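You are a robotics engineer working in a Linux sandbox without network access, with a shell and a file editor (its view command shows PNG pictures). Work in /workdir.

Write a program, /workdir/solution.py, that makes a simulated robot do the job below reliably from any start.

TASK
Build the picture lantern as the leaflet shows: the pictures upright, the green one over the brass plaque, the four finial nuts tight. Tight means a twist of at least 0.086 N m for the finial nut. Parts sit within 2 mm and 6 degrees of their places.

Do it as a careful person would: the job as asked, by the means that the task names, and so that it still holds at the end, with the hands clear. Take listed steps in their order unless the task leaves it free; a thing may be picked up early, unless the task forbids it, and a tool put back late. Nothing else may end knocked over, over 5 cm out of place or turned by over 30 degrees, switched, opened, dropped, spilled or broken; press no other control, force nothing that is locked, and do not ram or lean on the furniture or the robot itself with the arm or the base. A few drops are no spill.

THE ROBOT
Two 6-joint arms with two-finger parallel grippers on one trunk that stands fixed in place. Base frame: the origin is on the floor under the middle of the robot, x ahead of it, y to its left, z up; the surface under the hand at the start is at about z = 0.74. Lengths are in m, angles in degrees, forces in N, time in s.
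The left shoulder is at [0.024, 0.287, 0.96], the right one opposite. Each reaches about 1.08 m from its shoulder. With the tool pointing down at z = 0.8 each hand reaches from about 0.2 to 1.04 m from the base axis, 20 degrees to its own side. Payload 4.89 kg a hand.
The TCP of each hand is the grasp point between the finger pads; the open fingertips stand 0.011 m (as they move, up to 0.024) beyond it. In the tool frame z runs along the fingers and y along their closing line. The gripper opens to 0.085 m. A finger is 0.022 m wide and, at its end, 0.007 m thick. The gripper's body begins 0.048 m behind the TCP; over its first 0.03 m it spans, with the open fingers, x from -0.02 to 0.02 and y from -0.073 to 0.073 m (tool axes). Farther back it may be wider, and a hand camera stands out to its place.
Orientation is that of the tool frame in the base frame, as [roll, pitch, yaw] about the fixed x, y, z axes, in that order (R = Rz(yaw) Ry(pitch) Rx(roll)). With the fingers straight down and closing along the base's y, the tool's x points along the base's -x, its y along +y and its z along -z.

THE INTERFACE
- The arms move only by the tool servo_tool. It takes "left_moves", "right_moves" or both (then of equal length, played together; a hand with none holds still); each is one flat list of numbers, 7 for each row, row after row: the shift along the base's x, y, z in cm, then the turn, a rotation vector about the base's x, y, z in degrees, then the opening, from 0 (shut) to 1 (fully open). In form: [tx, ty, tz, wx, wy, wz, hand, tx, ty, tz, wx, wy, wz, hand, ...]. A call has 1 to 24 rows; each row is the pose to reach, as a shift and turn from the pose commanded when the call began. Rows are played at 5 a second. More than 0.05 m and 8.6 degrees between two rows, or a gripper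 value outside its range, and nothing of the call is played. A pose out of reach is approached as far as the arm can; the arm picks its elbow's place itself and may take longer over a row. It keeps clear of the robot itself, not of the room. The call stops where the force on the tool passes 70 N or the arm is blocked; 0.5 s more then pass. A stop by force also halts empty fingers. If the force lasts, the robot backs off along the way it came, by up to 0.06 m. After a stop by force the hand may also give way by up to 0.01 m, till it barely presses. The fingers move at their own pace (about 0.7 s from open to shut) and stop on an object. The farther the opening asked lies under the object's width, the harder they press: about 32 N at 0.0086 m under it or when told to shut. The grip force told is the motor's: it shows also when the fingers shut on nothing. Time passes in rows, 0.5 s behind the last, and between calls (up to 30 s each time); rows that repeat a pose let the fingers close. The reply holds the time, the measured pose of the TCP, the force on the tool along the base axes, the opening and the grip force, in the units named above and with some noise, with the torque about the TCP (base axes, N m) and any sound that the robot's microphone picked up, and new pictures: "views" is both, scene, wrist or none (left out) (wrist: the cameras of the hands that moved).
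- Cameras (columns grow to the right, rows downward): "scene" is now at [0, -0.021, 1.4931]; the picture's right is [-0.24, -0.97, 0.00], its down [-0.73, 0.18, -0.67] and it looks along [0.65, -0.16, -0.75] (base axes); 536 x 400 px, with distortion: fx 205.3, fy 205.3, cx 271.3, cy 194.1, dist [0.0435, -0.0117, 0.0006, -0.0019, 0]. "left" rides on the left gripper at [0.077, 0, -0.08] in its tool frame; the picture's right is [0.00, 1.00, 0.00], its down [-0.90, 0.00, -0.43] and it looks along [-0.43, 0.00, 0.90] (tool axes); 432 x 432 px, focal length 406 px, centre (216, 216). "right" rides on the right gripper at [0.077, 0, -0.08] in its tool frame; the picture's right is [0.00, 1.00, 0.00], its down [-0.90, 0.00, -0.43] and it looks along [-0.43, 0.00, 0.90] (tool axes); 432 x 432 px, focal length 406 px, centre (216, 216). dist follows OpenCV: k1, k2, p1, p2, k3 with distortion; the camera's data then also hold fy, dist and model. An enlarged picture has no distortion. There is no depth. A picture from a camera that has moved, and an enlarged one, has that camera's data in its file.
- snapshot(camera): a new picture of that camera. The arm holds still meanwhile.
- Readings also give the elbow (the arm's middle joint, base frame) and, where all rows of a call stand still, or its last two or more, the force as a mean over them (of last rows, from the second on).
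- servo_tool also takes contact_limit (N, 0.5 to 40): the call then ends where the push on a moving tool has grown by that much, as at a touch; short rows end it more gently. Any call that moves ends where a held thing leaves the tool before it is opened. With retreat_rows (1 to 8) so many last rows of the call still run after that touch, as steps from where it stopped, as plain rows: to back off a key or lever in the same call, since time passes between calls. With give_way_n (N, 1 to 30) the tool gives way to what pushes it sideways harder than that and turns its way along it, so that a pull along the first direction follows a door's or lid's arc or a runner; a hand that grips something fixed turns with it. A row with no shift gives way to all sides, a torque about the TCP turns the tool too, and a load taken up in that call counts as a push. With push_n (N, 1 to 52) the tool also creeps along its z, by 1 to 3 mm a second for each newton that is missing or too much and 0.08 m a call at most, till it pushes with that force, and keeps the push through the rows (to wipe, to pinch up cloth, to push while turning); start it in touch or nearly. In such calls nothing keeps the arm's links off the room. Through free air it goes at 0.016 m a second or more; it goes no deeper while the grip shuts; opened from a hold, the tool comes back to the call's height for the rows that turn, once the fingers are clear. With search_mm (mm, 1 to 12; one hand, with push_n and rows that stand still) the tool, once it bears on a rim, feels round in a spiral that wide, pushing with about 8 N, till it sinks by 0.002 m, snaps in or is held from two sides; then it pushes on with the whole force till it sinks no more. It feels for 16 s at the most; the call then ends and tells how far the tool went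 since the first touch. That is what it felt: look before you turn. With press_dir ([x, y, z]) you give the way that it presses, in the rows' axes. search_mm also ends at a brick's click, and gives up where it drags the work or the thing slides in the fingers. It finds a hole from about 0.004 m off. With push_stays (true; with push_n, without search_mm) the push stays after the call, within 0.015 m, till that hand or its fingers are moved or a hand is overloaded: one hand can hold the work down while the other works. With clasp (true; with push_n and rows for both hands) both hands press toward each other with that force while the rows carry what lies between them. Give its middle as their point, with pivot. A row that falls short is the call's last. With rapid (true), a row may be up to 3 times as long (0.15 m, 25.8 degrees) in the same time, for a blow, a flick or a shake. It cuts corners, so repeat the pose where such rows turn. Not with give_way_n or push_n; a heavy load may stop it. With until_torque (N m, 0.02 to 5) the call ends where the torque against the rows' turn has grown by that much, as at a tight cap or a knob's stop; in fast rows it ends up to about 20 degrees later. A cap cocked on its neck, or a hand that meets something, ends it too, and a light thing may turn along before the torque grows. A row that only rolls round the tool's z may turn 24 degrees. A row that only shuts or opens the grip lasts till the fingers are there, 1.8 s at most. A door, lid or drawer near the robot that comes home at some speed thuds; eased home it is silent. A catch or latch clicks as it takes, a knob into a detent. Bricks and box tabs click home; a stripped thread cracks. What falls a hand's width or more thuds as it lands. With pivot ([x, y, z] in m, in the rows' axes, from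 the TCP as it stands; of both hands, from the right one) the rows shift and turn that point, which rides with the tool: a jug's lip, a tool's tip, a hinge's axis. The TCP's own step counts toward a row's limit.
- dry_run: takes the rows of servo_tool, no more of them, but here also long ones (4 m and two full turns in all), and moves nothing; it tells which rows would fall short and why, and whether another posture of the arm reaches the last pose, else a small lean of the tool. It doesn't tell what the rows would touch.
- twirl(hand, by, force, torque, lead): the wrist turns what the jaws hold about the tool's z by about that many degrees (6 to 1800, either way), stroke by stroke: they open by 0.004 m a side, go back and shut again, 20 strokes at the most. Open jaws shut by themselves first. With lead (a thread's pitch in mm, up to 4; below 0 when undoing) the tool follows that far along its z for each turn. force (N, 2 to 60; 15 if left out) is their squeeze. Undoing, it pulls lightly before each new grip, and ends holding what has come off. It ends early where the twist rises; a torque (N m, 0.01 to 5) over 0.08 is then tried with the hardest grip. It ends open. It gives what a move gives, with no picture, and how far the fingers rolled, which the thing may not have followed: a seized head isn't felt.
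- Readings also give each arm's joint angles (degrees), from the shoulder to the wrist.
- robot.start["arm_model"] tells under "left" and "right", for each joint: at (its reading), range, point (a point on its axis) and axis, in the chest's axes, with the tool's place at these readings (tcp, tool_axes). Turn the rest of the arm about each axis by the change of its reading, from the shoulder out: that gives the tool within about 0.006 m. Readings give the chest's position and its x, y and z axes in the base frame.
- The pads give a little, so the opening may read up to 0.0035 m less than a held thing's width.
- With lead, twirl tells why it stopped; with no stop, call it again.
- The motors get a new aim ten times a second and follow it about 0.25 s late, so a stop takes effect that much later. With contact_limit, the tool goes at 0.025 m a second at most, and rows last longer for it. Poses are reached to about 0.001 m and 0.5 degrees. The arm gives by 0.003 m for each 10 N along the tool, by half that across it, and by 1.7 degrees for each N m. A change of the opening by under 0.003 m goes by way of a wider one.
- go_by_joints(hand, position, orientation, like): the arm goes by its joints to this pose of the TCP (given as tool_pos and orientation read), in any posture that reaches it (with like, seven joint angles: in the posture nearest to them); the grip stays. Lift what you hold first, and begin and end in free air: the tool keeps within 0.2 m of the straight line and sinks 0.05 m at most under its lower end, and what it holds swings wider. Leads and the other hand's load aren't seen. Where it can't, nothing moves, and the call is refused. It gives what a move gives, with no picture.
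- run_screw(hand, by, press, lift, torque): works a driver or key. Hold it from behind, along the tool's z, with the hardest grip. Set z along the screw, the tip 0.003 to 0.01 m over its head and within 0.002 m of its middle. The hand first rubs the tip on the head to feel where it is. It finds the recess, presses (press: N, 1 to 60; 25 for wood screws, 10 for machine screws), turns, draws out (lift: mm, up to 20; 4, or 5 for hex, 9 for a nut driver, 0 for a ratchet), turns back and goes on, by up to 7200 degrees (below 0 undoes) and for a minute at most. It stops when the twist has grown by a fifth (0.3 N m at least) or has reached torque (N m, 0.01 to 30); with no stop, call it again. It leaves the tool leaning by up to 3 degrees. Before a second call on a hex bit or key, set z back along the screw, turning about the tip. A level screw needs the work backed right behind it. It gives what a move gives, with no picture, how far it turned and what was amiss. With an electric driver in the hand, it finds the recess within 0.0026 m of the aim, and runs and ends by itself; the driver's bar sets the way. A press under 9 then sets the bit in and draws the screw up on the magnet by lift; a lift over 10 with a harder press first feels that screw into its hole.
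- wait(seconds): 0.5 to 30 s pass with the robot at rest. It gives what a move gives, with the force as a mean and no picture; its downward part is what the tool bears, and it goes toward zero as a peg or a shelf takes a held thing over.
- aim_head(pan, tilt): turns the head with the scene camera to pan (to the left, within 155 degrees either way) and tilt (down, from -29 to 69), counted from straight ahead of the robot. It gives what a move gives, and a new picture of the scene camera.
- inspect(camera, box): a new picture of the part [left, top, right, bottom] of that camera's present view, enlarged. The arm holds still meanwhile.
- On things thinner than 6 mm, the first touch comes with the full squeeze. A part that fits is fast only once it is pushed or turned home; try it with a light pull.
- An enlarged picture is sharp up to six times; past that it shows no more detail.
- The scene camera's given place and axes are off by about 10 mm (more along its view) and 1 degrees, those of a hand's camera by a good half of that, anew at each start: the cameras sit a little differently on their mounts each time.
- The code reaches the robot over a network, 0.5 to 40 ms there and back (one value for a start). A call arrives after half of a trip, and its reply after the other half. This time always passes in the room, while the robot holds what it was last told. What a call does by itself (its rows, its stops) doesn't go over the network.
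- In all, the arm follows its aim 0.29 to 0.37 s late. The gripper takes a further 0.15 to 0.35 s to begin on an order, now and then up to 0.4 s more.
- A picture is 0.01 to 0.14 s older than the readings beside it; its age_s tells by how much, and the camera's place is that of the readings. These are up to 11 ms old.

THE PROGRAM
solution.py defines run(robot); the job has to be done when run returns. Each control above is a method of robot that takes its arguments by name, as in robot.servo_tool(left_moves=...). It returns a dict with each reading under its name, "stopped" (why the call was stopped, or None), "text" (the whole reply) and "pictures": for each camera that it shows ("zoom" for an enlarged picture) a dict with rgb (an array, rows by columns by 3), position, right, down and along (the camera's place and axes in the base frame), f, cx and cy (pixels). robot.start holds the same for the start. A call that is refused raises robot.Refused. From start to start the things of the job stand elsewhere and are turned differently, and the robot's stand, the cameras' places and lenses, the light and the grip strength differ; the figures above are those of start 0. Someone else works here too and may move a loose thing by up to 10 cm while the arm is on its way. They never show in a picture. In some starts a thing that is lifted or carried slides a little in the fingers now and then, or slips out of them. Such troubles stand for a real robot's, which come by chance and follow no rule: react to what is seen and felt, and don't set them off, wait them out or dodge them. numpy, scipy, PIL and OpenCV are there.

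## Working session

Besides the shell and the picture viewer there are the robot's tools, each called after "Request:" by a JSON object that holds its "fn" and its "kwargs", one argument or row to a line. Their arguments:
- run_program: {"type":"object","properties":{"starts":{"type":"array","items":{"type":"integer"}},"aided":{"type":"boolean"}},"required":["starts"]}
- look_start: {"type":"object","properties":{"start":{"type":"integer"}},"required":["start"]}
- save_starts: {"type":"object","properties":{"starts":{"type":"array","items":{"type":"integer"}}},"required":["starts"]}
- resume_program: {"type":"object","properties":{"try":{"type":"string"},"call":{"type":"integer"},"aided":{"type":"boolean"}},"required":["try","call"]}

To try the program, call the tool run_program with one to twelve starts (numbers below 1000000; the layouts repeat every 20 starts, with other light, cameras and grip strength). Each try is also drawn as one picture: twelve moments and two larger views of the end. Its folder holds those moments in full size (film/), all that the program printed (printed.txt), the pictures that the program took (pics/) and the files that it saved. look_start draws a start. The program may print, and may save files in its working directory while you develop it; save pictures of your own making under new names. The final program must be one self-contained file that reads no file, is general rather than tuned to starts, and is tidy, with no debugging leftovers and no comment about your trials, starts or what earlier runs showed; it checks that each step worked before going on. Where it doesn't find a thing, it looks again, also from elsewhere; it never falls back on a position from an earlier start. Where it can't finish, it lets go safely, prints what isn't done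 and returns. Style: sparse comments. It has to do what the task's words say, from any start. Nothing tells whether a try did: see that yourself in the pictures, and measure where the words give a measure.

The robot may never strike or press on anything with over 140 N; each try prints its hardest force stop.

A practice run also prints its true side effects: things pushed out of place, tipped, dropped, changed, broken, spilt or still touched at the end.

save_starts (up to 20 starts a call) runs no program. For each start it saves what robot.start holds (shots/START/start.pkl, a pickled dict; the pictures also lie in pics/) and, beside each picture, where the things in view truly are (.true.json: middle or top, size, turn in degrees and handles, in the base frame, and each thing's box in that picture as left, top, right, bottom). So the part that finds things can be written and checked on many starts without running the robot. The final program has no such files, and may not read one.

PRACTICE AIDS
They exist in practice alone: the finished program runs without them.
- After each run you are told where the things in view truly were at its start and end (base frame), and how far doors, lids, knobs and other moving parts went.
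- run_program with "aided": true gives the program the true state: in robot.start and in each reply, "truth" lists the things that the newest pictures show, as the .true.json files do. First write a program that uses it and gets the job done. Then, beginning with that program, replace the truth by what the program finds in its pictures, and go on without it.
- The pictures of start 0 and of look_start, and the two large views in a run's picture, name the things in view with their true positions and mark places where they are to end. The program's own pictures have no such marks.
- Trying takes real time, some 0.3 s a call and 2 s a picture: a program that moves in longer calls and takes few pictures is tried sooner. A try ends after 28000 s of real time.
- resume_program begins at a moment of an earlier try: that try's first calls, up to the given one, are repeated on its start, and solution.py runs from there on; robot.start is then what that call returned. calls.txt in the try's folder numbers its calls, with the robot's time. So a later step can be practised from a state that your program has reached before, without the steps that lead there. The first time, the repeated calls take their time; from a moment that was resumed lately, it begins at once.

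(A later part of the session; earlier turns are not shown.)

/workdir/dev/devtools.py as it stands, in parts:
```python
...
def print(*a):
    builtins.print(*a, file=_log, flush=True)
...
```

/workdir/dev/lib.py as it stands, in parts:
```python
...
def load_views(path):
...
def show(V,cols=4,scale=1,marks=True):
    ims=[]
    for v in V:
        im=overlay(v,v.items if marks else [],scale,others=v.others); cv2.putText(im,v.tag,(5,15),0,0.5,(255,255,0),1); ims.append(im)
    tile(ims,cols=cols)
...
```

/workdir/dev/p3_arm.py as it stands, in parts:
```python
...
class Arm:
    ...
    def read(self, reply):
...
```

```bash
cd /workdir && cat dev/p2_view.py dev/p3_arm.py dev/p4_calib.py
```

```text
# ---------------------------------------------------------------- pictures and edge fitting

class View:
    """One picture; mount is the correction to the place that its camera reports."""

    def __init__(self, picture, mount=None):
        self.rgb = np.asarray(picture['rgb'], np.float32)
        self.smooth = cv2.GaussianBlur(self.rgb, (0, 0), 0.7)
        self.size = np.array(self.rgb.shape[1::-1])
        self.f = picture['f']
        self.centre = np.array([picture['cx'], picture['cy']]) - 0.5
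        axes = np.column_stack([picture['right'], picture['down'], picture['along']])
        self.reported = pose(picture['position'], Rotation.from_matrix(axes).as_matrix())
        self.mount = np.eye(4) if mount is None else mount
        self.blind = None
        self.tool = None

    @property
    def camera(self):
        return self.reported @ self.mount

    def project(self, points):
        local = apply(inv(self.camera), points)
        return self.centre + self.f * local[..., :2] / np.maximum(local[..., 2:], 1e-3)

    def at_height(self, pixels, z):
        flat = (np.asarray(pixels, float) - self.centre) / self.f
        ray = np.concatenate([flat, np.ones_like(flat[..., :1])], -1) @ self.camera[:3, :3].T
        eye = self.camera[:3, 3]
        return eye + ray * (z - eye[2]) / np.minimum(ray[..., 2:], -1e-3)

    def shows(self, pixels, margin=3):
        inside = np.all((pixels >= margin) & (pixels <= self.size - 1 - margin), -1)
        if self.blind is not None:
            column, row = np.clip(pixels, 0, self.size - 1).astype(int).T
            inside &= self.blind[row, column].T == 0
        return inside

    def sample(self, pixels, image=None):
        image = self.smooth if image is None else image
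        flat = np.asarray(pixels, np.float32).reshape(-1, 2)
        padded = np.resize(flat, (len(flat) // 256 + 1, 256, 2))
        values = cv2.remap(image, padded, None, cv2.INTER_LINEAR, borderMode=cv2.BORDER_REPLICATE)
        return values.reshape((-1,) + image.shape[2:])[:len(flat)].reshape(np.shape(pixels)[:-1] + image.shape[2:])

    def footprint(self, shape, T, grow=0):
        """A mask of the pixels that the shape covers."""
        mask = np.zeros(self.rgb.shape[:2], np.uint8)
        for _, corners in shape.solids:
            pixels = np.clip(self.project(apply(T, corners)), -8000, 8000)
            cv2.fillConvexPoly(mask, cv2.convexHull(np.round(pixels).astype(np.int32)), 1)
        kernel = np.ones((2 * abs(grow) + 1,) * 2, np.uint8)
        return cv2.dilate(mask, kernel) if grow >= 0 else cv2.erode(mask, kernel)

    def motion(self, points, frame):
        """How the points' pixels move with a small shift and turn in that frame: points x 2 x 6."""
        x, y, z = apply(inv(self.camera), points).T
        slope = np.array([[z, 0 * z, -x], [0 * z, z, -y]]).transpose(2, 0, 1) * (self.f / z ** 2)[:, None, None]
        slope = slope @ self.camera[:3, :3].T @ frame[:3, :3]
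        return np.concatenate([slope, np.cross(apply(inv(frame), points)[:, None], slope)], 2)

    @cached_property
    def edge_maps(self):
        """Edge strength across each of eight directions, for three degrees of tolerance."""
        dx, dy = (cv2.Sobel(self.smooth, cv2.CV_32F, a, 1 - a, ksize=1) for a in (1, 0))
        xx, xy, yy = (np.sum(a * b, 2) for a, b in ((dx, dx), (dx, dy), (dy, dy)))
        strength = np.minimum(np.sqrt(xx + yy) / (self.smooth.mean(2) + 60) / 0.2, 1)
        direction = np.arctan2(2 * xy, xx - yy) / 2
        sharp = [(strength * np.cos(direction - k * np.pi / 8) ** 6).astype(np.float32) for k in range(8)]
        maps = []
        for radius in (4, 2, 0):
            disc = cv2.getStructuringElement(cv2.MORPH_ELLIPSE, (2 * radius + 1,) * 2)
            layers = [cv2.GaussianBlur(cv2.dilate(layer, disc), (0, 0), 0.5 + radius / 2) for layer in sharp]
            maps.append(np.pad(layers, ((0, 0), (1, 1), (1, 1)), constant_values=0.15))
        return maps


def hidden(points, eye, shape, grow):
    """Which points the shape's solids, grown by that much, hide from the eye; all in the shape's frame."""
    covered = np.zeros(len(points), bool)
    for planes, _ in shape.solids:
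        start = points @ planes[:, :3].T - planes[:, 3] - grow
        rate = planes[:, :3] @ eye - planes[:, 3] - grow - start
        cross = -start / np.where(np.abs(rate) < 1e-12, 1e-12, rate)
        covered |= np.max(np.where(rate < 0, cross, 0), 1) < np.min(np.where(rate >= 0, cross, 1), 1)
    return covered


def in_sight(view, points, others, grow=0.7 * MM):
    seen = view.shows(view.project(points))
    for other, place in others:
        back = inv(place)
        seen[seen] = ~hidden(apply(back, points[seen]), apply(back, view.camera[:3, 3]), other, grow)
    return seen


def visible_edges(view, shape, T, others=(), spacing=4.0):
    """Points on the edges that the view shows, their pixels and the edges' normals there."""
    eye = apply(inv(T), view.camera[:3, 3])
    a, b, n1, n2, crease = np.split(shape.edges, [3, 6, 9, 12], 1)
    toward = unit(eye - (a + b) / 2)
    c1, c2 = np.sum(n1 * toward, 1), np.sum(n2 * toward, 1)
    keep = (c1 * c2 < 0) | ((crease[:, 0] > 0) & (np.minimum(c1, c2) > 0.12))
    a, b = a[keep], b[keep]
    lengths = np.minimum(np.linalg.norm(view.project(apply(T, b)) - view.project(apply(T, a)), axis=1), 600)
    ends = np.cumsum(lengths)
    marks = np.arange(spacing / 2, lengths.sum() - 1e-6, spacing)
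    index = np.searchsorted(ends, marks)
    along = (b - a)[index]
    local = b[index] - along * ((ends[index] - marks) / lengths[index])[:, None]
    points = apply(T, local)
    pixels = view.project(points)
    tangents = unit(view.project(apply(T, local + 1e-4 * unit(along))) - pixels)
    seen = ~hidden(local, eye, shape, -0.15 * MM) & in_sight(view, points, others)
    return points[seen], pixels[seen], (tangents @ [[0, 1], [-1, 0]])[seen]


def find_edges(view, pixels, normals, reach):
    """Offsets to the likeliest edge along each normal, with weights (0 where there is none)."""
    steps = np.arange(-reach - 2, reach + 3)
    tangents = normals @ [[0, 1], [-1, 0]]
    line = pixels[:, None] + steps[None, :, None] * normals[:, None]
    profile = sum(view.sample(line + side * tangents[:, None]) for side in (-1.5, 0, 1.5)) / 3
    change = np.linalg.norm(profile[:, 2:] - profile[:, :-2], axis=2)
    left, middle, right, steps = change[:, :-2], change[:, 1:-1], change[:, 2:], steps[2:-2]
    strength = middle / (profile[:, 2:-2].mean(2) + 60)
    peaks = (middle >= left) & (middle > right) & (strength > 0.035)
    merit = np.where(peaks, np.minimum(strength, 0.35) * np.exp(-0.5 * (steps / (0.7 * reach)) ** 2), 0)
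    pick = np.arange(len(pixels)), np.argmax(merit, 1)
    left, middle, right = left[pick], middle[pick], right[pick]
    offset = steps[pick[1]] + 0.5 * (right - left) / np.maximum(2 * middle - left - right, 1e-6)
    found = merit[pick] > 0
    return np.where(found, offset, 0), np.where(found, np.minimum(strength[pick] / 0.15, 1), 0)


Fit = namedtuple('Fit', 'T score count')


def freedom(x=0.0, y=0.0, z=0.0, about_x=0.0, about_y=0.0, about_z=0.0):
    """How far a pose may be off, given in mm and degrees."""
    return np.maximum(np.r_[np.multiply([x, y, z], MM), np.radians([about_x, about_y, about_z])], 1e-6)


def refine(views, shape, T, free, others=(), frame=None, reaches=(3, 2, 2), start=None, calibrate=False):
    """The pose near T whose edges lie on the pictured ones; with calibrate, the views' mount is fitted too."""
    frame = T if frame is None else frame
    x = np.zeros(6) if start is None else start.copy()
    stiffness = 1 / np.r_[free, freedom(*[20] * 3, *[2] * 3) if calibrate else freedom() / 100] ** 2
    score, offset = 0.0, []
    for reach in reaches:
        moved = frame @ twist(x)
        rows = []
        for view in views:
            points, pixels, normals = visible_edges(view, shape, moved @ inv(frame) @ T, others)
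            if len(points):
                slopes = np.concatenate([view.motion(points, moved), -view.motion(points, view.camera)], 2)
                rows.append(np.c_[np.einsum('pi,pij->pj', normals, slopes), np.transpose(find_edges(view, pixels, normals, reach))])
        if not rows:
            return Fit(T, 0.0, 0)
        rows = np.vstack(rows)
        J, offset, trust = rows[:, :12], rows[:, 12], rows[:, 13]
        step = np.zeros(12)
        for _ in range(6):
            weight = trust / (1 + ((offset - J @ step) / (0.25 * reach)) ** 2)
            pull = J.T @ (weight * offset) - stiffness * np.r_[x, np.zeros(6)]
            step = np.linalg.solve(J.T @ (J * weight[:, None]) + np.diag(stiffness), pull)
        x = untwist(twist(x) @ twist(step[:6]))
        if calibrate:
            for view in views:
                view.mount = view.mount @ twist(step[6:])
        score = np.mean(trust * np.exp(-0.5 * ((offset - J @ step) / 0.8) ** 2))
    return Fit(frame @ twist(x) @ inv(frame) @ T, score, len(offset))


def search(views, shape, T, free, others=(), frame=None, tries=4):
    """Like refine, but first tries poses all over the range that free allows."""
    frame = T if frame is None else frame
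    random = np.random.default_rng(0)
    samples = []
    for view in views:
        points, pixels, normals = visible_edges(view, shape, T, others)
        every = slice(None, None, len(points) * len(views) // 260 + 1)
        layer = np.round(np.arctan2(normals[:, 1], normals[:, 0]) * 8 / np.pi).astype(int) % 8
        if len(points):
            samples.append((view, pixels[every], view.motion(points[every], frame), layer[every]))
    if not samples:
        return Fit(T, 0.0, 0)

    def merit(xs, level):
        total = 0
        for view, pixels, slopes, layer in samples:
            at = (xs @ slopes.reshape(-1, 6).T).reshape(len(xs), -1, 2) + pixels + 1.5
            at = np.clip(at, 0, view.size + 1).astype(np.int32)
            total = total + view.edge_maps[level][layer, at[..., 1], at[..., 0]].sum(1)
        return total

    slopes = np.concatenate([sample[2] for sample in samples]).reshape(-1, 6)
    metric = np.linalg.cholesky(2 * slopes.T @ slopes / len(slopes) + np.diag(1 / free ** 2))
    xs = random.uniform(-1, 1, (5000, 6)) * free
    for level, scatter, keep in ((0, 4, 60), (0, 2.5, 50), (1, 1.5, 40), (1, 1, 30), (2, 0.6, 20), (2, 0, tries)):
        xs = xs[np.argsort(-merit(xs, level))[:1200]]
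        spots, best = xs @ metric, []
        while len(xs) and len(best) < keep:
            best.append(xs[0])
            apart = np.linalg.norm(spots - spots[0], axis=1) > max(scatter, 1.5)
            xs, spots = xs[apart], spots[apart]
        best = np.array(best)
        jitter = scatter * 0.6 * random.normal(size=(len(best) * 40, 6)) @ np.linalg.inv(metric)
        xs = np.vstack([best, np.clip(np.repeat(best, 40, 0) + jitter, -1.1 * free, 1.1 * free)])
    return max((refine(views, shape, T, free, others, frame, start=x) for x in best), key=lambda fit: fit.score)


# ---------------------------------------------------------------- one arm

CAMERA = pose((0.077, 0, -0.08), Rotation.from_euler('xyz', [-25.5, 0, 90], degrees=True).as_matrix())
FOCAL_LENGTH, PICTURE = 406, 432
DOWN = turn('y', 180)
FULL_OPENING = 0.085
METRES_PER_DEGREE = 0.005


class Trouble(Exception):
    pass


def pointing(position, yaw, lean=0.0):
    """A tool pose with the fingers down, leaning ahead by lean; at yaw 0 the camera is on the robot's side."""
    return standing(position, yaw) @ turn('y', -lean) @ DOWN


def looking(point, distance, yaw, lean=0.0):
    return pointing(point, yaw, lean) @ pose(-CAMERA[:3, 3] - distance * CAMERA[:3, 2])


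def heading(tool):
    return np.degrees(np.arctan2(-tool[0, 1], tool[1, 1]))


def between(A, B, fractions):
    """Tool poses on the way from A to B; the wrist never turns by way of the back."""
    yaw_a, yaw_b = heading(A), heading(B)
    lean_a, lean_b = (pose(rotation=(turn('z', -yaw) @ T)[:3, :3]) for yaw, T in ((yaw_a, A), (yaw_b, B)))
    swing = untwist(inv(lean_a) @ lean_b)
    return [standing(A[:3, 3] + f * (B - A)[:3, 3], yaw_a + f * (yaw_b - yaw_a)) @ lean_a @ twist(f * swing) for f in fractions]


def path(A, B, step=0.04, ease=True):
    """Rows from A to B; easing out lets the arm arrive without a left-over error."""
    distance, angle = gap(A, B)
    length = max(distance, (angle + abs(heading(B) - heading(A)) - abs(wrap(heading(B) - heading(A)))) * METRES_PER_DEGREE * 1.1,
                 abs(heading(B) - heading(A)) * METRES_PER_DEGREE, 1e-6)
    tail = [left for left in (0.024, 0.009, 0.003, 0.001) if ease and left < min(0.7 * length, step)]
    main = length - (tail[0] if tail else 0)
    marks = np.r_[np.linspace(0, main, int(np.ceil(main / step)) + 1)[1:], length - np.array(tail[1:] + [0] * bool(tail))]
    return between(A, B, marks / length)


class Arm:
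    def __init__(self, robot, name):
        self.robot, self.name = robot, name
        self.side = 1 if name == 'left' else -1
        self.other = None
        self.mount = np.eye(4)
        self.read(robot.start)
        self.aim = self.tool
        self.opening = min(self.width, FULL_OPENING)

    def read(self, reply):
        def reading(key):
            return np.array(reply[f'{self.name}_{key}'], float)

        self.tool = pose(reading('tool_pos'), Rotation.from_euler('xyz', reading('orientation'), degrees=True).as_matrix())
        self.width = float(reading('grip_width'))
        self.force = reading('mean force' if f'{self.name}_mean force' in reply else 'force')
        self.torque = reading('ft_torque')
        self.joints = reading('joint angles').tolist()

    def call(self, control, **arguments):
        reply = getattr(self.robot, control)(**arguments)
        self.read(reply)
        self.other.read(reply)
        return reply

    def rows(self, poses):
        shifts = [100 * (T - self.aim)[:3, 3] for T in poses]
        turns = [Rotation.from_matrix((T @ inv(self.aim))[:3, :3]).as_rotvec(degrees=True) for T in poses]
        return {f'{self.name}_moves': np.c_[shifts, turns, np.full(len(poses), self.opening / FULL_OPENING)].ravel().tolist()}

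    def play(self, poses, **options):
        """Moves through the poses; False if something stopped the arm."""
        while poses:
            count = 1
            while count < min(24, len(poses)) and gap(self.aim, poses[count])[1] < 120:
                count += 1
            batch, poses = poses[:count], poses[count:]
            reply = self.call('servo_tool', **self.rows(batch), **options)
            if reply['stopped']:
                self.aim = self.tool
                return False
            self.aim = batch[-1]
        return True

    def go(self, *targets, step=0.04, **options):
        corners = [self.aim, *targets]
        rows = [T for a, b in zip(corners, corners[1:]) for T in path(a, b, step, ease=b is targets[-1])]
        return self.play(rows + rows[-1:], **options)

    def anchor(self, target):
        """A short move that leaves no doubt about the commanded pose."""
        angles = Rotation.from_matrix(target[:3, :3]).as_euler('xyz', degrees=True)
        self.call('go_by_joints', hand=self.name, position=target[:3, 3].tolist(), orientation=angles.tolist(), like=self.joints)
        self.aim = target

    def grip(self, opening):
        self.opening = float(np.clip(opening, 0, FULL_OPENING))
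        self.play([self.aim] * 3)

    def view(self, picture):
        view = View(picture, self.mount)
        view.tool = pose(self.tool[:3, 3], view.reported[:3, :3] @ CAMERA[:3, :3].T)
        view.reported = view.tool @ CAMERA
        return view

    def look(self, points=None):
        """A picture, enlarged round the points if any are given."""
        if points is None:
            return self.view(self.robot.snapshot(camera=self.name)['pictures'][self.name])
        local = apply(inv(self.tool @ CAMERA @ self.mount), points)
        pixels = np.clip(FOCAL_LENGTH * local[:, :2] / local[:, 2:] + PICTURE / 2, 0, PICTURE)
        side = int(np.clip(np.ptp(pixels, axis=0).max() + 8, PICTURE / 6, PICTURE))
        left, top = np.clip((pixels.min(0) + pixels.max(0) - side) / 2, 0, PICTURE - side).astype(int).tolist()
        return self.view(self.robot.inspect(camera=self.name, box=[left, top, left + side, top + side])['pictures']['zoom'])


def box_round(point, size):
    return point + np.vstack([np.eye(3), -np.eye(3)]) * size / 2


def calibrate(arm, base):
    """Finds how the hand's camera sits on its mount, from views of the base; gives the base's pose."""
    shape = SHAPES['base']
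    marks = np.array([[*rod, z] for rod in RODS for z in (DECK, ROD_TOP)]) * MM
    views, sightings = [], []
    for yaw, lean, distance in ((0, 0, 0.34), (-45, 20, 0.30), (-85, 0, 0.30), (-40, -20, 0.30), (40, -20, 0.30), (85, 0, 0.30), (45, 20, 0.30)):
        arm.go(looking(apply(base, (0, 0, 0.055)), distance, yaw, lean))
        view = arm.look(apply(base, shape.corners * (1.2, 1.2, 1)))
        fit = search([view], shape, base, freedom(16, 16, 8, 1, 1, 3))
        print('calib', arm.name, yaw, lean, np.round(fit.score, 2), gap(arm.aim, arm.tool))
        if fit.score > 0.5:
            views.append(view)
            sightings.append(view.project(apply(fit.T, marks)))

    def misses(x):
        for view in views:
            view.mount = arm.mount @ twist(x[:6])
        seen = [view.project(apply(base @ twist(x[6:]), marks)) - pixels for view, pixels in zip(views, sightings)]
        return np.r_[np.ravel(seen), x[9:11] * 2000]

    x = least_squares(misses, np.zeros(12), loss='soft_l1', x_scale=0.01).x
    print('rms', np.std(misses(x)))
    fit = refine(views, shape, base @ twist(x[6:]), freedom(5, 5, 5, 0.3, 0.3, 2), reaches=(3, 2, 2, 2), calibrate=True)
    arm.mount = views[0].mount
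    print('mount', untwist(arm.mount) * [1000, 1000, 1000, 57.3, 57.3, 57.3], fit.T[:3, 3], yaw_of(fit.T), tilt_of(fit.T), fit.score)
    return fit.T
```

```bash
cd /workdir && cat dev/devtools.py dev/x2.py dev/lib.py dev/build.py
```

```text
import pickle, base64, builtins, time
np.set_printoptions(precision=4, suppress=True, linewidth=170)
_log = open('log.txt', 'w')
def print(*a):
    builtins.print(*a, file=_log, flush=True)
class Spy:
    """Counts calls and keeps the truth."""
    def __init__(self, robot, n=0):
        self._r = robot; self.start = robot.start; self.Refused = robot.Refused; self.n = n; self.last = robot.start
        self.truth = robot.start.get('truth'); self.verbose = False
    def __getattr__(self, name):
        f = getattr(self._r, name)
        def g(**k):
            r = f(**k); self.n += 1
            if 'time_s' in r: self.last = r
            if r.get('truth'): self.truth = r['truth']
            extra = r.get('text', '').split('head pan')[-1].split('\n')[1:]
            extra = [e for e in extra if e.strip() and 'joints allow' not in e and 'truth' not in e[:8]]
            if extra and name not in ('inspect', 'snapshot'): print('   [%d] %s: %s' % (self.n, name, ' | '.join(extra).replace('the force on the tool changed by as much as was asked; the commanded pose now lies on the row\'s line, as far along as the tool got', 'touch')[:600]))
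            return r
        return g
def true_pose(t):
    T = standing((t['centre'][0], t['centre'][1], t['foot_top_z'][0]), t['yaw'])
    return T @ shift(y=0.001) if t['name'] == 'lantern base' else T
KEEP = []; _views = open('views.pkl', 'wb')
def keep(tag, view, **k):
    k['others'] = [(o.solids, T) for o, T in k.get('others', ())]
    KEEP.append(dict(tag=tag, rgb=view.rgb.astype(np.uint8), f=view.f, centre=view.centre, reported=view.reported, mount=view.mount, tool=view.tool, **k))
    pickle.dump(KEEP.pop(), _views); _views.flush()
def load_state():
    return pickle.loads(base64.b64decode(STATE))
def fmt(T):
    return '%s mm %s deg' % (np.round(T[:3, 3] * 1000, 2), np.round(Rotation.from_matrix(T[:3, :3]).as_euler('xyz', degrees=True), 2))
Kind = namedtuple('Kind', 'width grip period entry')
KINDS = {
    'light': Kind(37.8, 29, None, DECK),
    'tube': Kind(46, 56, None, WELL_FLOOR + 17.2),
    'post': Kind(17.9, 84, 90, ROD_TOP),
    'panel': Kind(3.8, 87, 180, EAVES),
    'roof': Kind(18, 41, None, ROD_TOP),
    'nut': Kind(17.8, 27, None, ROD_TOP),
}
NAMES = {'battery tea light': 'light', 'diffuser tube': 'tube', 'corner post': 'post', 'lantern roof': 'roof', 'finial nut': 'nut'}

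def hand_of(arm, body=True):
    return [(finger_shape(arm.width / MM), arm.tool)] + [(HAND_BODY, arm.tool)] * body

class Job:
    def __init__(self, robot):
        self.robot = robot
        self.L, self.R = Arm(robot, 'left'), Arm(robot, 'right'); self.L.other, self.R.other = self.R, self.L
        self.built = []

    def save(self, tag):
        pickle.dump(dict(n=self.robot.n, base=self.base, truth=self.truth, mounts=(self.L.mount, self.R.mount), aims=(self.L.aim, self.R.aim),
                         openings=(self.L.opening, self.R.opening), built=self.built, held=getattr(self, 'held', None)), open('state_%s.pkl' % tag, 'wb'))
        print('== saved', tag, 'at call', self.robot.n, 'time', self.robot.last['time_s'])

    def load(self):
        s = load_state(); self.robot.n = s['n']; self.base = s['base']; self.truth = s['truth']; self.built = s.get('built', []); self.held = s.get('held')
        self.L.mount, self.R.mount = s['mounts']; self.L.aim, self.R.aim = s['aims']; self.L.opening, self.R.opening = s.get('openings', (0.085, 0.085))
        self.table = self.base[2, 3]; self.base = standing(self.base[:3, 3], yaw_of(self.base))

    def travel(self, arm, target, hang=0.024):
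        z = self.table + 0.165 + hang
        corners = []
        if np.linalg.norm((arm.aim - target)[:2, 3]) > 0.004 or gap(arm.aim, target)[1] > 3:
            corners = [shift(z=z - T[2, 3]) @ T for T in (arm.aim, target) if T[2, 3] < z - 0.002]
        ok = arm.go(*corners, target)
        g = gap(arm.aim, arm.tool)
        if not ok or g[0] > 0.003 or g[1] > 1: print('!! travel', arm.name, ok, g)

    def watch(self, arm):
        pose_ = looking(apply(self.base, (0, 0, 0.1)), 0.47, -arm.side * 62, 30)
        if gap(arm.aim, pose_)[0] > 0.02:
            arm.opening = 0.085
            self.travel(arm, pose_)

    def settle(self, arm, target, tip, tol, axis=None):
        goal = apply(target, tip)
        arm.anchor(target)
        log = []
        for k in range(12):
            miss = goal - apply(arm.tool, tip)
            e = np.linalg.norm(miss[:2]) if axis is None else max(abs(miss @ axis), np.linalg.norm(miss[:2]) * tol / 0.0006)
            log.append(round(e * 1000, 2))
            if e < tol: break
            want = pose(arm.tool[:3, 3] + miss, target[:3, :3])
            arm.play([shift(0.001, 0.001, 0.003) @ want, want, want], give_way_n=8)
        print('   settle', log, 'miss', miss * 1000, 'angle', round(gap(target, arm.tool)[1], 2))

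    def lower(self, arm, z, step, limit, give=2):
        goal = shift(z=z - arm.aim[2, 3]) @ arm.aim
        t0 = self.robot.last['time_s']
        ok = arm.play(path(arm.aim, goal, step, ease=False), contact_limit=limit, give_way_n=give)
        print('   lower to %.1f: %s at %s force %s' % ((z - self.table) * 1000, ok, (arm.tool[:3, 3] - (0, 0, self.table)) * 1000, arm.force), 'off', fmt(inv(goal) @ arm.tool), round(self.robot.last['time_s'] - t0, 1))
        return ok

    def pick(self, arm, kind, T, yaw, others=()):
        k, shape = KINDS[kind], SHAPES[kind]
        arm.opening = (k.width + 14) * MM
        self.travel(arm, pointing(T[:3, 3] + UP * (k.grip * MM + 0.09), yaw))
        view = arm.look(apply(T, np.vstack([shape.corners + d for d in box_round(np.zeros(3), 0.02)])))
        lean = 2.5 if kind in ('panel',) else 1 if kind == 'post' else 0
        fit = search([view], shape, T, freedom(6, 6, 0.2, lean, lean * (kind == 'post'), 3 * (kind in ('post', 'panel', 'roof'))), list(others) + hand_of(arm, False))
        keep('pick ' + kind, view, items=[(kind, fit.T)])
        print('pick', kind, fmt(inv(T) @ fit.T), round(fit.score, 2), fit.count)
        P = fit.T
        if k.period: yaw = yaw + wrap(yaw_of(P) - yaw, k.period)
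        grasp = P @ pointing((0, 0, k.grip * MM), yaw - yaw_of(P))
        top = shape.corners[:, 2].max()
        above = grasp @ shift(z=-(top + 0.03 - k.grip * MM))
        self.settle(arm, above, np.zeros(3), 0.0006)
        arm.play(path(arm.aim, grasp, 0.005, False) + [grasp], contact_limit=6, give_way_n=8)
        print('   at grasp', fmt(inv(grasp) @ arm.tool))
        arm.grip(0)
        print('   width', arm.width, 'force', arm.force, self.robot.last[arm.name + '_finger_force'])
        self.held = inv(arm.tool) @ P
        arm.play(path(arm.aim, arm.aim @ shift(z=-0.03), 0.006, False), give_way_n=3)
        print('   lifted: width', arm.width, 'force', arm.force)

    def lantern(self):
        return [(SHAPES[k], self.base @ T) for k, T in self.built]

    def sight(self, arm, kind):
        shape = SHAPES[kind]
        P = arm.tool @ self.held
        pts = np.vstack([apply(self.base, SHAPES['base'].corners), apply(P, shape.corners)])
        views = [arm.look(pts), arm.other.look(pts)]
        fits = []
        for view, own in zip(views, (True, False)):
            others = self.lantern() + hand_of(arm, not own) + [(shape, P)]
            fits.append(search([view], SHAPES['base'], self.base, freedom(4, 4, 0.5, 0.1, 0.1, 1.5), others))
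            print('   base by', 'own' if own else 'other', fmt(inv(self.base) @ fits[-1].T), round(fits[-1].score, 2), fits[-1].count)
        B = fits[0].T
        views[1].reported = B @ inv(fits[1].T) @ views[1].reported
        P = views[0].tool @ self.held
        others = self.lantern() + hand_of(arm, False)
        fit = search(views, shape, P, freedom(3, 0.7, 3, 1, 4, 1.5), others, frame=views[0].tool @ shift(z=0.012))
        one = search(views[:1], shape, P, freedom(3, 0.7, 3, 1, 4, 1.5), others, frame=views[0].tool @ shift(z=0.012))
        print('   held change', fmt(inv(P) @ fit.T), round(fit.score, 2), fit.count, ' own only', fmt(inv(P) @ one.T), round(one.score, 2))
        for v in views: keep('sight ' + kind, v, items=[(kind, fit.T), ('base', B)], others=others)
        self.held = inv(views[0].tool) @ fit.T
        self.base = standing((*B[:2, 3], self.table), yaw_of(B))
        return B

    def hover(self, arm, kind, seat):
        k = KINDS[kind]
        lift = k.entry * MM - seat[2, 3] + (0.012 if kind != 'tube' else 0.025)
        self.travel(arm, self.base @ shift(z=lift) @ seat @ inv(self.held), k.grip * MM)
        B = self.sight(arm, kind)
        return B

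    def seat_for(self, kind, seat, period):
        """Of the equal seats the one with the hand's heading nearest to 0."""
        options = [seat @ turn('z', a) for a in np.arange(0, 360, period)]
        return min(options, key=lambda S: abs(heading(self.base @ S @ inv(self.held))))

    def place(self, arm, kind, seat, tol=0.0004, axis=None):
        k = KINDS[kind]
        B = self.hover(arm, kind, seat); self.save('hover%d' % len(self.built))
        lift = k.entry * MM - seat[2, 3]
        target = B @ shift(z=lift + 0.005) @ seat @ inv(self.held)
        self.settle(arm, target, self.held[:3, 3], tol, axis)
        z0 = (B @ seat @ inv(self.held))[2, 3]
        ok = self.lower(arm, max(z0 + lift - 0.005, z0 - 0.004), 0.001, 6)
        if ok and lift > 0.02: ok = self.lower(arm, z0 + 0.009, 0.003, 6)
        if ok: ok = self.lower(arm, z0 - 0.005, 0.001, 6)
        arm.call('wait', seconds=0.5)
        print('   ended', fmt(inv(B @ seat) @ arm.tool @ self.held), arm.force)
        if (inv(B @ seat) @ arm.tool @ self.held)[2, 3] > 0.003: raise Trouble('not home')
        arm.grip((k.width + 10) * MM)
        print('   released', fmt(inv(B @ seat) @ arm.tool @ self.held), arm.force)
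        arm.go(shift(z=0.03) @ arm.aim, step=0.01)
        self.travel(arm, shift(z=0.07) @ arm.aim)
        pts = apply(self.base @ seat, np.vstack([SHAPES[kind].corners + d for d in box_round(np.zeros(3), 0.03)]))
        views = [arm.look(pts), arm.other.look(pts)]
        others = self.lantern() + [(SHAPES['base'], self.base)] + hand_of(arm, False)
        fit = search(views, SHAPES[kind], self.base @ seat, freedom(2, 2, 4, 1, 1, 2), others)
        print('   placed', fmt(inv(self.base @ seat) @ fit.T), round(fit.score, 2), fit.count)
        for v in views: keep('placed ' + kind, v, items=[(kind, fit.T)], others=others)
        self.built.append((kind, seat))

    def things(self, name):
        return [true_pose(t) for t in self.truth if t['name'] == name]

    def arm_for(self, T):
        arm = self.L if T[1, 3] > self.base[1, 3] else self.R
        self.watch(arm.other)
        return arm

    def rounds(self):
        for name, z in (('battery tea light', WELL_FLOOR), ('diffuser tube', DECK)):
            T = self.things(name)[0]; T[2, 3] = self.table; kind = NAMES[name]
            arm = self.arm_for(T)
            self.pick(arm, kind, standing(T[:3, 3], yaw_of(self.base)), 0) if False else self.pick(arm, kind, standing(T[:3, 3], 0), 0)
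            self.place(arm, kind, self.seat_for(kind, shift(z=z * MM), 90))
            self.save(kind)

    def posts(self):
        Ts = self.things('corner post')
        for i, (T, rod) in enumerate(zip(Ts, RODS)):
            arm = self.arm_for(T)
            self.pick(arm, 'post', T, wrap(yaw_of(T), 90), [(SHAPES['post'], X) for X in Ts[i + 1:]])
            self.place(arm, 'post', self.seat_for('post', shift(*rod * MM, POCKET_FLOOR * MM), 90))
            self.save('post%d' % i)

    def panels(self):
        for name, a in (('winter panel', -90), ('autumn panel', 180), ('summer panel', 90), ('spring panel', 0)):
            T = self.things(name)[0]
            arm = self.arm_for(T)
            self.pick(arm, 'panel', T, wrap(yaw_of(T), 180), [(Shape().solid(oblong(54, 17), 0, 19), T)])
            seat = self.seat_for('panel', turn('z', a) @ shift(0, -0.04, DECK * MM), 180)
            self.place(arm, 'panel', seat, 0.0002, (self.base @ seat)[:3, 1])
            self.save(name.split()[0])

    def roof(self):
        T = self.things('lantern roof')[0]; T[2, 3] = self.table
        arm = self.arm_for(T)
        self.pick(arm, 'roof', T, wrap(yaw_of(T), 90))
        self.place(arm, 'roof', self.seat_for('roof', shift(z=EAVES * MM), 90))
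        self.save('roof')
import glob,pickle,sys,time
for _f in sorted(glob.glob('/workdir/dev/p[0-9]_*.py')): exec(compile(open(_f).read(),_f,'exec'))
np.set_printoptions(precision=3,suppress=True,linewidth=170)
def overlay(view,items,scale=2,reach=0,others=()):
    im=cv2.resize(view.rgb.astype(np.uint8),None,fx=scale,fy=scale,interpolation=cv2.INTER_CUBIC)
    for sh,T in items:
        P,px,n=visible_edges(view,sh,T,others)
        for p in px: cv2.circle(im,tuple(np.round(((p+0.5)*scale-0.5)*16).astype(int)),12,(0,255,0),-1,cv2.LINE_AA,4)
    return im
def tile(ims,out='/workdir/tmp/a.png',cols=2):
    h=max(i.shape[0] for i in ims);w=max(i.shape[1] for i in ims)
    I=[np.pad(i,((0,h-i.shape[0]),(0,w-i.shape[1]),(0,0))) for i in ims]
    while len(I)%cols: I.append(I[0]*0)
    cv2.imwrite(out,np.vstack([np.hstack(I[i:i+cols]) for i in range(0,len(I),cols)])[:,:,::-1])
def load_views(path):
    out=[]
    f=open(path,'rb'); D=[]
    while True:
        try: d=pickle.load(f)
        except EOFError: break
        D+=d if isinstance(d,list) else [d]
    for d in D:
        v=View(dict(rgb=d['rgb'],f=d['f'],cx=d['centre'][0]+.5,cy=d['centre'][1]+.5,right=d['reported'][:3,0],down=d['reported'][:3,1],along=d['reported'][:3,2],position=d['reported'][:3,3]),d['mount'])
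        v.tool=d['tool']; v.d=d; v.tag=d['tag']; out.append(v)
        v.others=[]
        for so,T in d.get('others',()):
            sh=Shape(); sh.solids=so; v.others.append((sh,T))
        v.items=[(SHAPES[k],T) for k,T in d.get('items',())]
    return out
def fmt(T):
    return '%s mm %s deg' % (np.round(T[:3, 3] * 1000, 2), np.round(Rotation.from_matrix(T[:3, :3]).as_euler('xyz', degrees=True), 2))

def show(V,cols=4,scale=1,marks=True):
    ims=[]
    for v in V:
        im=overlay(v,v.items if marks else [],scale,others=v.others); cv2.putText(im,v.tag,(5,15),0,0.5,(255,255,0),1); ims.append(im)
    tile(ims,cols=cols)
def last(): return sorted(glob.glob('/workdir/runs/*'))[-1]
import sys,glob,base64,pickle
# usage: build.py experiment.py [state.pkl]
src=''.join(open(f).read() for f in sorted(glob.glob('/workdir/dev/p[0-9]_*.py')))
if len(sys.argv)>1:
    src+='\n\n'+open('/workdir/dev/devtools.py').read()
    src+='\nSTATE=%r\n'%(base64.b64encode(open(sys.argv[2],'rb').read()) if len(sys.argv)>2 else None)
    src+=open(sys.argv[1]).read()
compile(src,'solution.py','exec')
open('/workdir/solution.py','w').write(src)
print(len(src.splitlines()),'lines')
```

```bash
cd /workdir && cat solution.py | tail -40; cat tmp/layouts.txt | head -80; nproc; ls runs
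```

```text
    def __getattr__(self, name):
        f = getattr(self._r, name)
        def g(**k):
            r = f(**k); self.n += 1
            if 'time_s' in r: self.last = r
            if r.get('truth'): self.truth = r['truth']
            extra = r.get('text', '').split('head pan')[-1].split('\n')[1:]
            extra = [e for e in extra if e.strip() and 'joints allow' not in e and 'truth' not in e[:8]]
            if extra and name not in ('inspect', 'snapshot'): print('   [%d] %s: %s' % (self.n, name, ' | '.join(extra).replace('the force on the tool changed by as much as was asked; the commanded pose now lies on the row\'s line, as far along as the tool got', 'touch')[:600]))
            return r
        return g
def true_pose(t):
    T = standing((t['centre'][0], t['centre'][1], t['foot_top_z'][0]), t['yaw'])
    return T @ shift(y=0.001) if t['name'] == 'lantern base' else T
KEEP = []; _views = open('views.pkl', 'wb')
def keep(tag, view, **k):
    k['others'] = [(o.solids, T) for o, T in k.get('others', ())]
    KEEP.append(dict(tag=tag, rgb=view.rgb.astype(np.uint8), f=view.f, centre=view.centre, reported=view.reported, mount=view.mount, tool=view.tool, **k))
    pickle.dump(KEEP.pop(), _views); _views.flush()
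def load_state():
    return pickle.loads(base64.b64decode(STATE))
def fmt(T):
    return '%s mm %s deg' % (np.round(T[:3, 3] * 1000, 2), np.round(Rotation.from_matrix(T[:3, :3]).as_euler('xyz', degrees=True), 2))

STATE=None
def run(robot):
    robot = Spy(robot)
    L, R = Arm(robot, 'left'), Arm(robot, 'right'); L.other, R.other = R, L
    def eye(x, y, z, lean):
        T = pointing((0, 0, 0), 0, lean)
        return pose(np.array((x, y, z)) - (T @ CAMERA)[:3, 3]) @ T
    for a in (L, R):
        a.go(shift(z=1.12 - a.aim[2, 3]) @ a.aim, eye(0.42, a.side * 0.38, 1.25, -10))
    truth = robot.snapshot(camera='scene')['truth']
    for a in (L, R):
        for x, y, z, lean in ((0.42, 0.38, 1.25, -10), (0.42, 0.12, 1.25, -10), (0.68, 0.14, 1.25, -22), (0.68, 0.42, 1.25, -22)):
            a.go(eye(x, a.side * y, z, lean))
            print(a.name, x, y, gap(a.aim, a.tool))
            v = a.look(); keep('survey', v, truth=robot.truth, all=truth)
        a.go(eye(0.42, a.side * 0.38, 1.25, -10))
== 0 [0.5399, 0.1506, 1.0396] [0.6054, -0.3319, 0.9898] [-13.7, 48.3]
    lantern base [0.696, -0.139, 0.799] [0.112, 0.114, 0.119] 6.0 0 [0.74, 0.859]
    battery tea light [0.736, -0.007, 0.758] [0.038, 0.038, 0.036] 159.0 0 [0.74, 0.776]
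    diffuser tube [0.695, -0.279, 0.77] [0.046, 0.046, 0.06] -143.0 0 [0.74, 0.8]
    corner post [0.809, -0.29, 0.792] [0.018, 0.018, 0.088] -104.0 0 [0.748, 0.836]
    corner post [0.798, -0.334, 0.792] [0.018, 0.018, 0.088] -104.0 0 [0.748, 0.836]
    corner post [0.787, -0.378, 0.792] [0.018, 0.018, 0.088] -104.0 0 [0.748, 0.836]
    corner post [0.776, -0.421, 0.792] [0.018, 0.018, 0.088] -104.0 0 [0.748, 0.836]
    spring panel [0.747, 0.137, 0.786] [0.069, 0.004, 0.083] 0.0 2 [0.745, 0.828]
    summer panel [0.747, 0.241, 0.786] [0.069, 0.004, 0.083] 0.0 2 [0.745, 0.828]
    autumn panel [0.746, 0.085, 0.786] [0.069, 0.004, 0.083] 0.0 2 [0.745, 0.828]
    winter panel [0.747, 0.192, 0.786] [0.069, 0.004, 0.083] 0.0 2 [0.745, 0.828]
    lantern roof [0.66, -0.456, 0.76] [0.108, 0.108, 0.04] 75.0 0 [0.74, 0.78]
    finial nut [0.823, 0.057, 0.752] [0.018, 0.018, 0.025] 150.0 0 [0.74, 0.765]
    finial nut [0.55, 0.245, 0.752] [0.018, 0.018, 0.025] 144.0 0 [0.74, 0.765]
    finial nut [0.605, 0.112, 0.752] [0.018, 0.018, 0.025] 136.0 0 [0.74, 0.765]
    peg board [0.792, -0.356, 0.755] [0.18, 0.05, 0.03] -104.0 0 [0.74, 0.77]
== 1 [0.546, 0.1271, 1.0059] [0.6883, -0.3786, 1.0446] [-7.6, 50.7]
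    lantern base [0.501, 0.025, 0.799] [0.112, 0.114, 0.119] 18.0 0 [0.74, 0.859]
    battery tea light [0.514, -0.212, 0.758] [0.038, 0.038, 0.036] -57.0 0 [0.74, 0.776]
    diffuser tube [0.667, -0.215, 0.77] [0.046, 0.046, 0.06] -124.0 0 [0.74, 0.8]
    corner post [0.727, -0.298, 0.792] [0.018, 0.018, 0.088] -80.0 0 [0.748, 0.836]
    corner post [0.735, -0.342, 0.792] [0.018, 0.018, 0.088] -80.0 0 [0.748, 0.836]
    corner post [0.743, -0.386, 0.792] [0.018, 0.018, 0.088] -80.0 0 [0.748, 0.836]
    corner post [0.751, -0.431, 0.792] [0.018, 0.018, 0.088] -80.0 0 [0.748, 0.836]
    spring panel [0.558, 0.204, 0.786] [0.069, 0.004, 0.083] 7.0 2 [0.745, 0.828]
    summer panel [0.545, 0.307, 0.786] [0.069, 0.004, 0.083] 7.0 2 [0.745, 0.828]
    autumn panel [0.565, 0.152, 0.786] [0.069, 0.004, 0.083] 7.0 2 [0.745, 0.828]
    winter panel [0.551, 0.258, 0.786] [0.069, 0.004, 0.083] 7.0 2 [0.745, 0.828]
    lantern roof [0.599, -0.396, 0.76] [0.108, 0.108, 0.04] -13.0 0 [0.74, 0.78]
    finial nut [0.393, -0.128, 0.752] [0.018, 0.018, 0.025] -69.0 0 [0.74, 0.765]
    finial nut [0.639, -0.047, 0.752] [0.018, 0.018, 0.025] 118.0 0 [0.74, 0.765]
    finial nut [0.52, -0.082, 0.752] [0.018, 0.018, 0.025] -171.0 0 [0.74, 0.765]
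    finial nut [0.683, -0.084, 0.752] [0.018, 0.018, 0.025] -60.0 0 [0.74, 0.765]
== 2 [0.5211, 0.207, 1.0034] [0.517, -0.2161, 1.0492] [3.6, 48.1]
    lantern base [0.79, 0.007, 0.799] [0.112, 0.114, 0.119] -130.0 0 [0.74, 0.859]
    battery tea light [0.606, -0.236, 0.758] [0.038, 0.038, 0.036] -120.0 0 [0.74, 0.776]
    diffuser tube [0.511, -0.129, 0.77] [0.046, 0.046, 0.06] -135.0 0 [0.74, 0.8]
    corner post [0.817, -0.201, 0.792] [0.018, 0.018, 0.088] -89.0 0 [0.748, 0.836]
    corner post [0.817, -0.246, 0.792] [0.018, 0.018, 0.088] -89.0 0 [0.748, 0.836]
    corner post [0.817, -0.291, 0.792] [0.018, 0.018, 0.088] -89.0 0 [0.748, 0.836]
    corner post [0.818, -0.336, 0.792] [0.018, 0.018, 0.088] -89.0 0 [0.748, 0.836]
    spring panel [0.83, 0.284, 0.786] [0.069, 0.004, 0.083] 18.0 2 [0.745, 0.828]
    autumn panel [0.845, 0.235, 0.786] [0.069, 0.004, 0.083] 18.0 2 [0.745, 0.828]
    winter panel [0.813, 0.336, 0.786] [0.069, 0.004, 0.083] 18.0 2 [0.745, 0.828]
    lantern roof [0.705, -0.194, 0.76] [0.108, 0.108, 0.04] -91.0 0 [0.74, 0.78]
    finial nut [0.514, -0.066, 0.752] [0.018, 0.018, 0.025] 15.0 0 [0.74, 0.765]
    finial nut [0.633, 0.191, 0.752] [0.018, 0.018, 0.025] -111.0 0 [0.74, 0.765]
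    finial nut [0.665, 0.072, 0.752] [0.018, 0.018, 0.025] -154.0 0 [0.74, 0.765]
    finial nut [0.651, 0.26, 0.752] [0.018, 0.018, 0.025] 38.0 0 [0.74, 0.765]
    panel rack [0.821, 0.31, 0.752] [0.21, 0.06, 0.024] -72.0 0 [0.74, 0.764]
== 3 [0.6782, 0.2416, 0.9866] [0.5143, -0.2225, 1.0215] [0.8, 47.7]
    lantern base [0.69, -0.014, 0.799] [0.112, 0.114, 0.119] 88.0 0 [0.74, 0.859]
    battery tea light [0.536, -0.031, 0.758] [0.038, 0.038, 0.036] -147.0 0 [0.74, 0.776]
    diffuser tube [0.649, -0.371, 0.77] [0.046, 0.046, 0.06] -135.0 0 [0.74, 0.8]
    corner post [0.839, -0.255, 0.792] [0.018, 0.018, 0.088] -100.0 0 [0.748, 0.836]
    corner post [0.831, -0.299, 0.792] [0.018, 0.018, 0.088] -100.0 0 [0.748, 0.836]
    corner post [0.823, -0.344, 0.792] [0.018, 0.018, 0.088] -100.0 0 [0.748, 0.836]
    corner post [0.815, -0.388, 0.792] [0.018, 0.018, 0.088] -100.0 0 [0.748, 0.836]
    spring panel [0.654, 0.158, 0.786] [0.069, 0.004, 0.083] -6.0 2 [0.745, 0.828]
    summer panel [0.664, 0.261, 0.786] [0.069, 0.004, 0.083] -6.0 2 [0.745, 0.828]
    autumn panel [0.649, 0.106, 0.786] [0.069, 0.004, 0.083] -6.0 2 [0.745, 0.828]
    winter panel [0.66, 0.212, 0.786] [0.069, 0.004, 0.083] -6.0 2 [0.745, 0.828]
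    lantern roof [0.635, -0.232, 0.76] [0.108, 0.108, 0.04] -157.0 0 [0.74, 0.78]
    finial nut [0.78, -0.144, 0.752] [0.018, 0.018, 0.025] 108.0 0 [0.74, 0.765]
    finial nut [0.764, 0.283, 0.752] [0.018, 0.018, 0.025] 57.0 0 [0.74, 0.765]
    finial nut [0.531, 0.128, 0.752] [0.018, 0.018, 0.025] -119.0 0 [0.74, 0.765]
    finial nut [0.705, 0.421, 0.752] [0.018, 0.018, 0.025] 65.0 0 [0.74, 0.765]
== 4 [0.5152, 0.3959, 0.9912] [0.6061, -0.1787, 1.0047] [5.7, 47.6]
    lantern base [0.731, 0.134, 0.799] [0.112, 0.114, 0.119] -33.0 0 [0.74, 0.859]
    battery tea light [0.565, 0.182, 0.758] [0.038, 0.038, 0.036] -35.0 0 [0.74, 0.776]
    diffuser tube [0.628, -0.009, 0.77] [0.046, 0.046, 0.06] 56.0 0 [0.74, 0.8]
    corner post [0.792, -0.103, 0.792] [0.018, 0.018, 0.088] -88.0 0 [0.748, 0.836]
    corner post [0.794, -0.148, 0.792] [0.018, 0.018, 0.088] -88.0 0 [0.748, 0.836]
    corner post [0.796, -0.193, 0.792] [0.018, 0.018, 0.088] -88.0 0 [0.748, 0.836]
    corner post [0.797, -0.238, 0.792] [0.018, 0.018, 0.088] -88.0 0 [0.748, 0.836]
    spring panel [0.699, 0.324, 0.786] [0.069, 0.004, 0.083] -27.0 2 [0.745, 0.828]
    summer panel [0.746, 0.417, 0.786] [0.069, 0.004, 0.083] -27.0 2 [0.745, 0.828]
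    autumn panel [0.675, 0.278, 0.786] [0.069, 0.004, 0.083] -27.0 2 [0.745, 0.828]
    winter panel [0.723, 0.373, 0.786] [0.069, 0.004, 0.083] -27.0 2 [0.745, 0.828]
2
002_start1
003_start0
004_start0
005_start9
006_start9
007_start9
008_start9
009_start9
010_start9
011_start9
012_start9
013_start9
014_start9
015_start9
016_start9
017_start100
017_start101
017_start102
017_start103
017_start104
017_start105
017_start106
017_start107
017_start108
017_start109
```

```bash
cd /workdir && cat > tmp/s.py <<'E'
exec(open('/workdir/dev/lib.py').read())
V=load_views('runs/017_start100/views.pkl')
show(V,cols=4,scale=1,marks=False)
print(V[0].d.keys())
for t in V[0].d['all']: print({k:t[k] for k in t if k not in('box',)})
E
python3 tmp/s.py
```

```text
dict_keys(['tag', 'rgb', 'f', 'centre', 'reported', 'mount', 'tool', 'truth', 'all', 'others'])
{'name': 'lantern base', 'centre': [0.696, -0.139, 0.799], 'size': [0.112, 0.114, 0.119], 'yaw': 6.0, 'tilt': 0, 'foot_top_z': [0.74, 0.859]}
{'name': 'battery tea light', 'centre': [0.736, -0.008, 0.758], 'size': [0.038, 0.038, 0.036], 'yaw': 159.0, 'tilt': 0, 'foot_top_z': [0.74, 0.776]}
{'name': 'diffuser tube', 'centre': [0.695, -0.279, 0.77], 'size': [0.046, 0.046, 0.06], 'yaw': -144.0, 'tilt': 0, 'foot_top_z': [0.74, 0.8]}
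{'name': 'corner post', 'centre': [0.809, -0.291, 0.792], 'size': [0.018, 0.018, 0.088], 'yaw': -104.0, 'tilt': 0, 'foot_top_z': [0.748, 0.836]}
{'name': 'corner post', 'centre': [0.798, -0.334, 0.792], 'size': [0.018, 0.018, 0.088], 'yaw': -104.0, 'tilt': 0, 'foot_top_z': [0.748, 0.836]}
{'name': 'corner post', 'centre': [0.787, -0.378, 0.792], 'size': [0.018, 0.018, 0.088], 'yaw': -104.0, 'tilt': 0, 'foot_top_z': [0.748, 0.836]}
{'name': 'corner post', 'centre': [0.776, -0.422, 0.792], 'size': [0.018, 0.018, 0.088], 'yaw': -104.0, 'tilt': 0, 'foot_top_z': [0.748, 0.836]}
{'name': 'spring panel', 'centre': [0.747, 0.137, 0.786], 'size': [0.069, 0.004, 0.083], 'yaw': 0.0, 'tilt': 2, 'foot_top_z': [0.745, 0.828]}
{'name': 'summer panel', 'centre': [0.747, 0.241, 0.786], 'size': [0.069, 0.004, 0.083], 'yaw': 0.0, 'tilt': 2, 'foot_top_z': [0.745, 0.828]}
{'name': 'autumn panel', 'centre': [0.746, 0.085, 0.786], 'size': [0.069, 0.004, 0.083], 'yaw': 0.0, 'tilt': 2, 'foot_top_z': [0.745, 0.828]}
{'name': 'winter panel', 'centre': [0.747, 0.191, 0.786], 'size': [0.069, 0.004, 0.083], 'yaw': 0.0, 'tilt': 2, 'foot_top_z': [0.745, 0.828]}
{'name': 'lantern roof', 'centre': [0.66, -0.456, 0.76], 'size': [0.108, 0.108, 0.04], 'yaw': 75.0, 'tilt': 0, 'foot_top_z': [0.74, 0.78]}
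{'name': 'finial nut', 'centre': [0.569, -0.104, 0.752], 'size': [0.018, 0.018, 0.025], 'yaw': -179.0, 'tilt': 0, 'foot_top_z': [0.74, 0.765]}
{'name': 'finial nut', 'centre': [0.823, 0.057, 0.752], 'size': [0.018, 0.018, 0.025], 'yaw': 150.0, 'tilt': 0, 'foot_top_z': [0.74, 0.765]}
{'name': 'finial nut', 'centre': [0.55, 0.244, 0.752], 'size': [0.018, 0.018, 0.025], 'yaw': 144.0, 'tilt': 0, 'foot_top_z': [0.74, 0.765]}
{'name': 'finial nut', 'centre': [0.605, 0.112, 0.752], 'size': [0.018, 0.018, 0.025], 'yaw': 136.0, 'tilt': 0, 'foot_top_z': [0.74, 0.765]}
```

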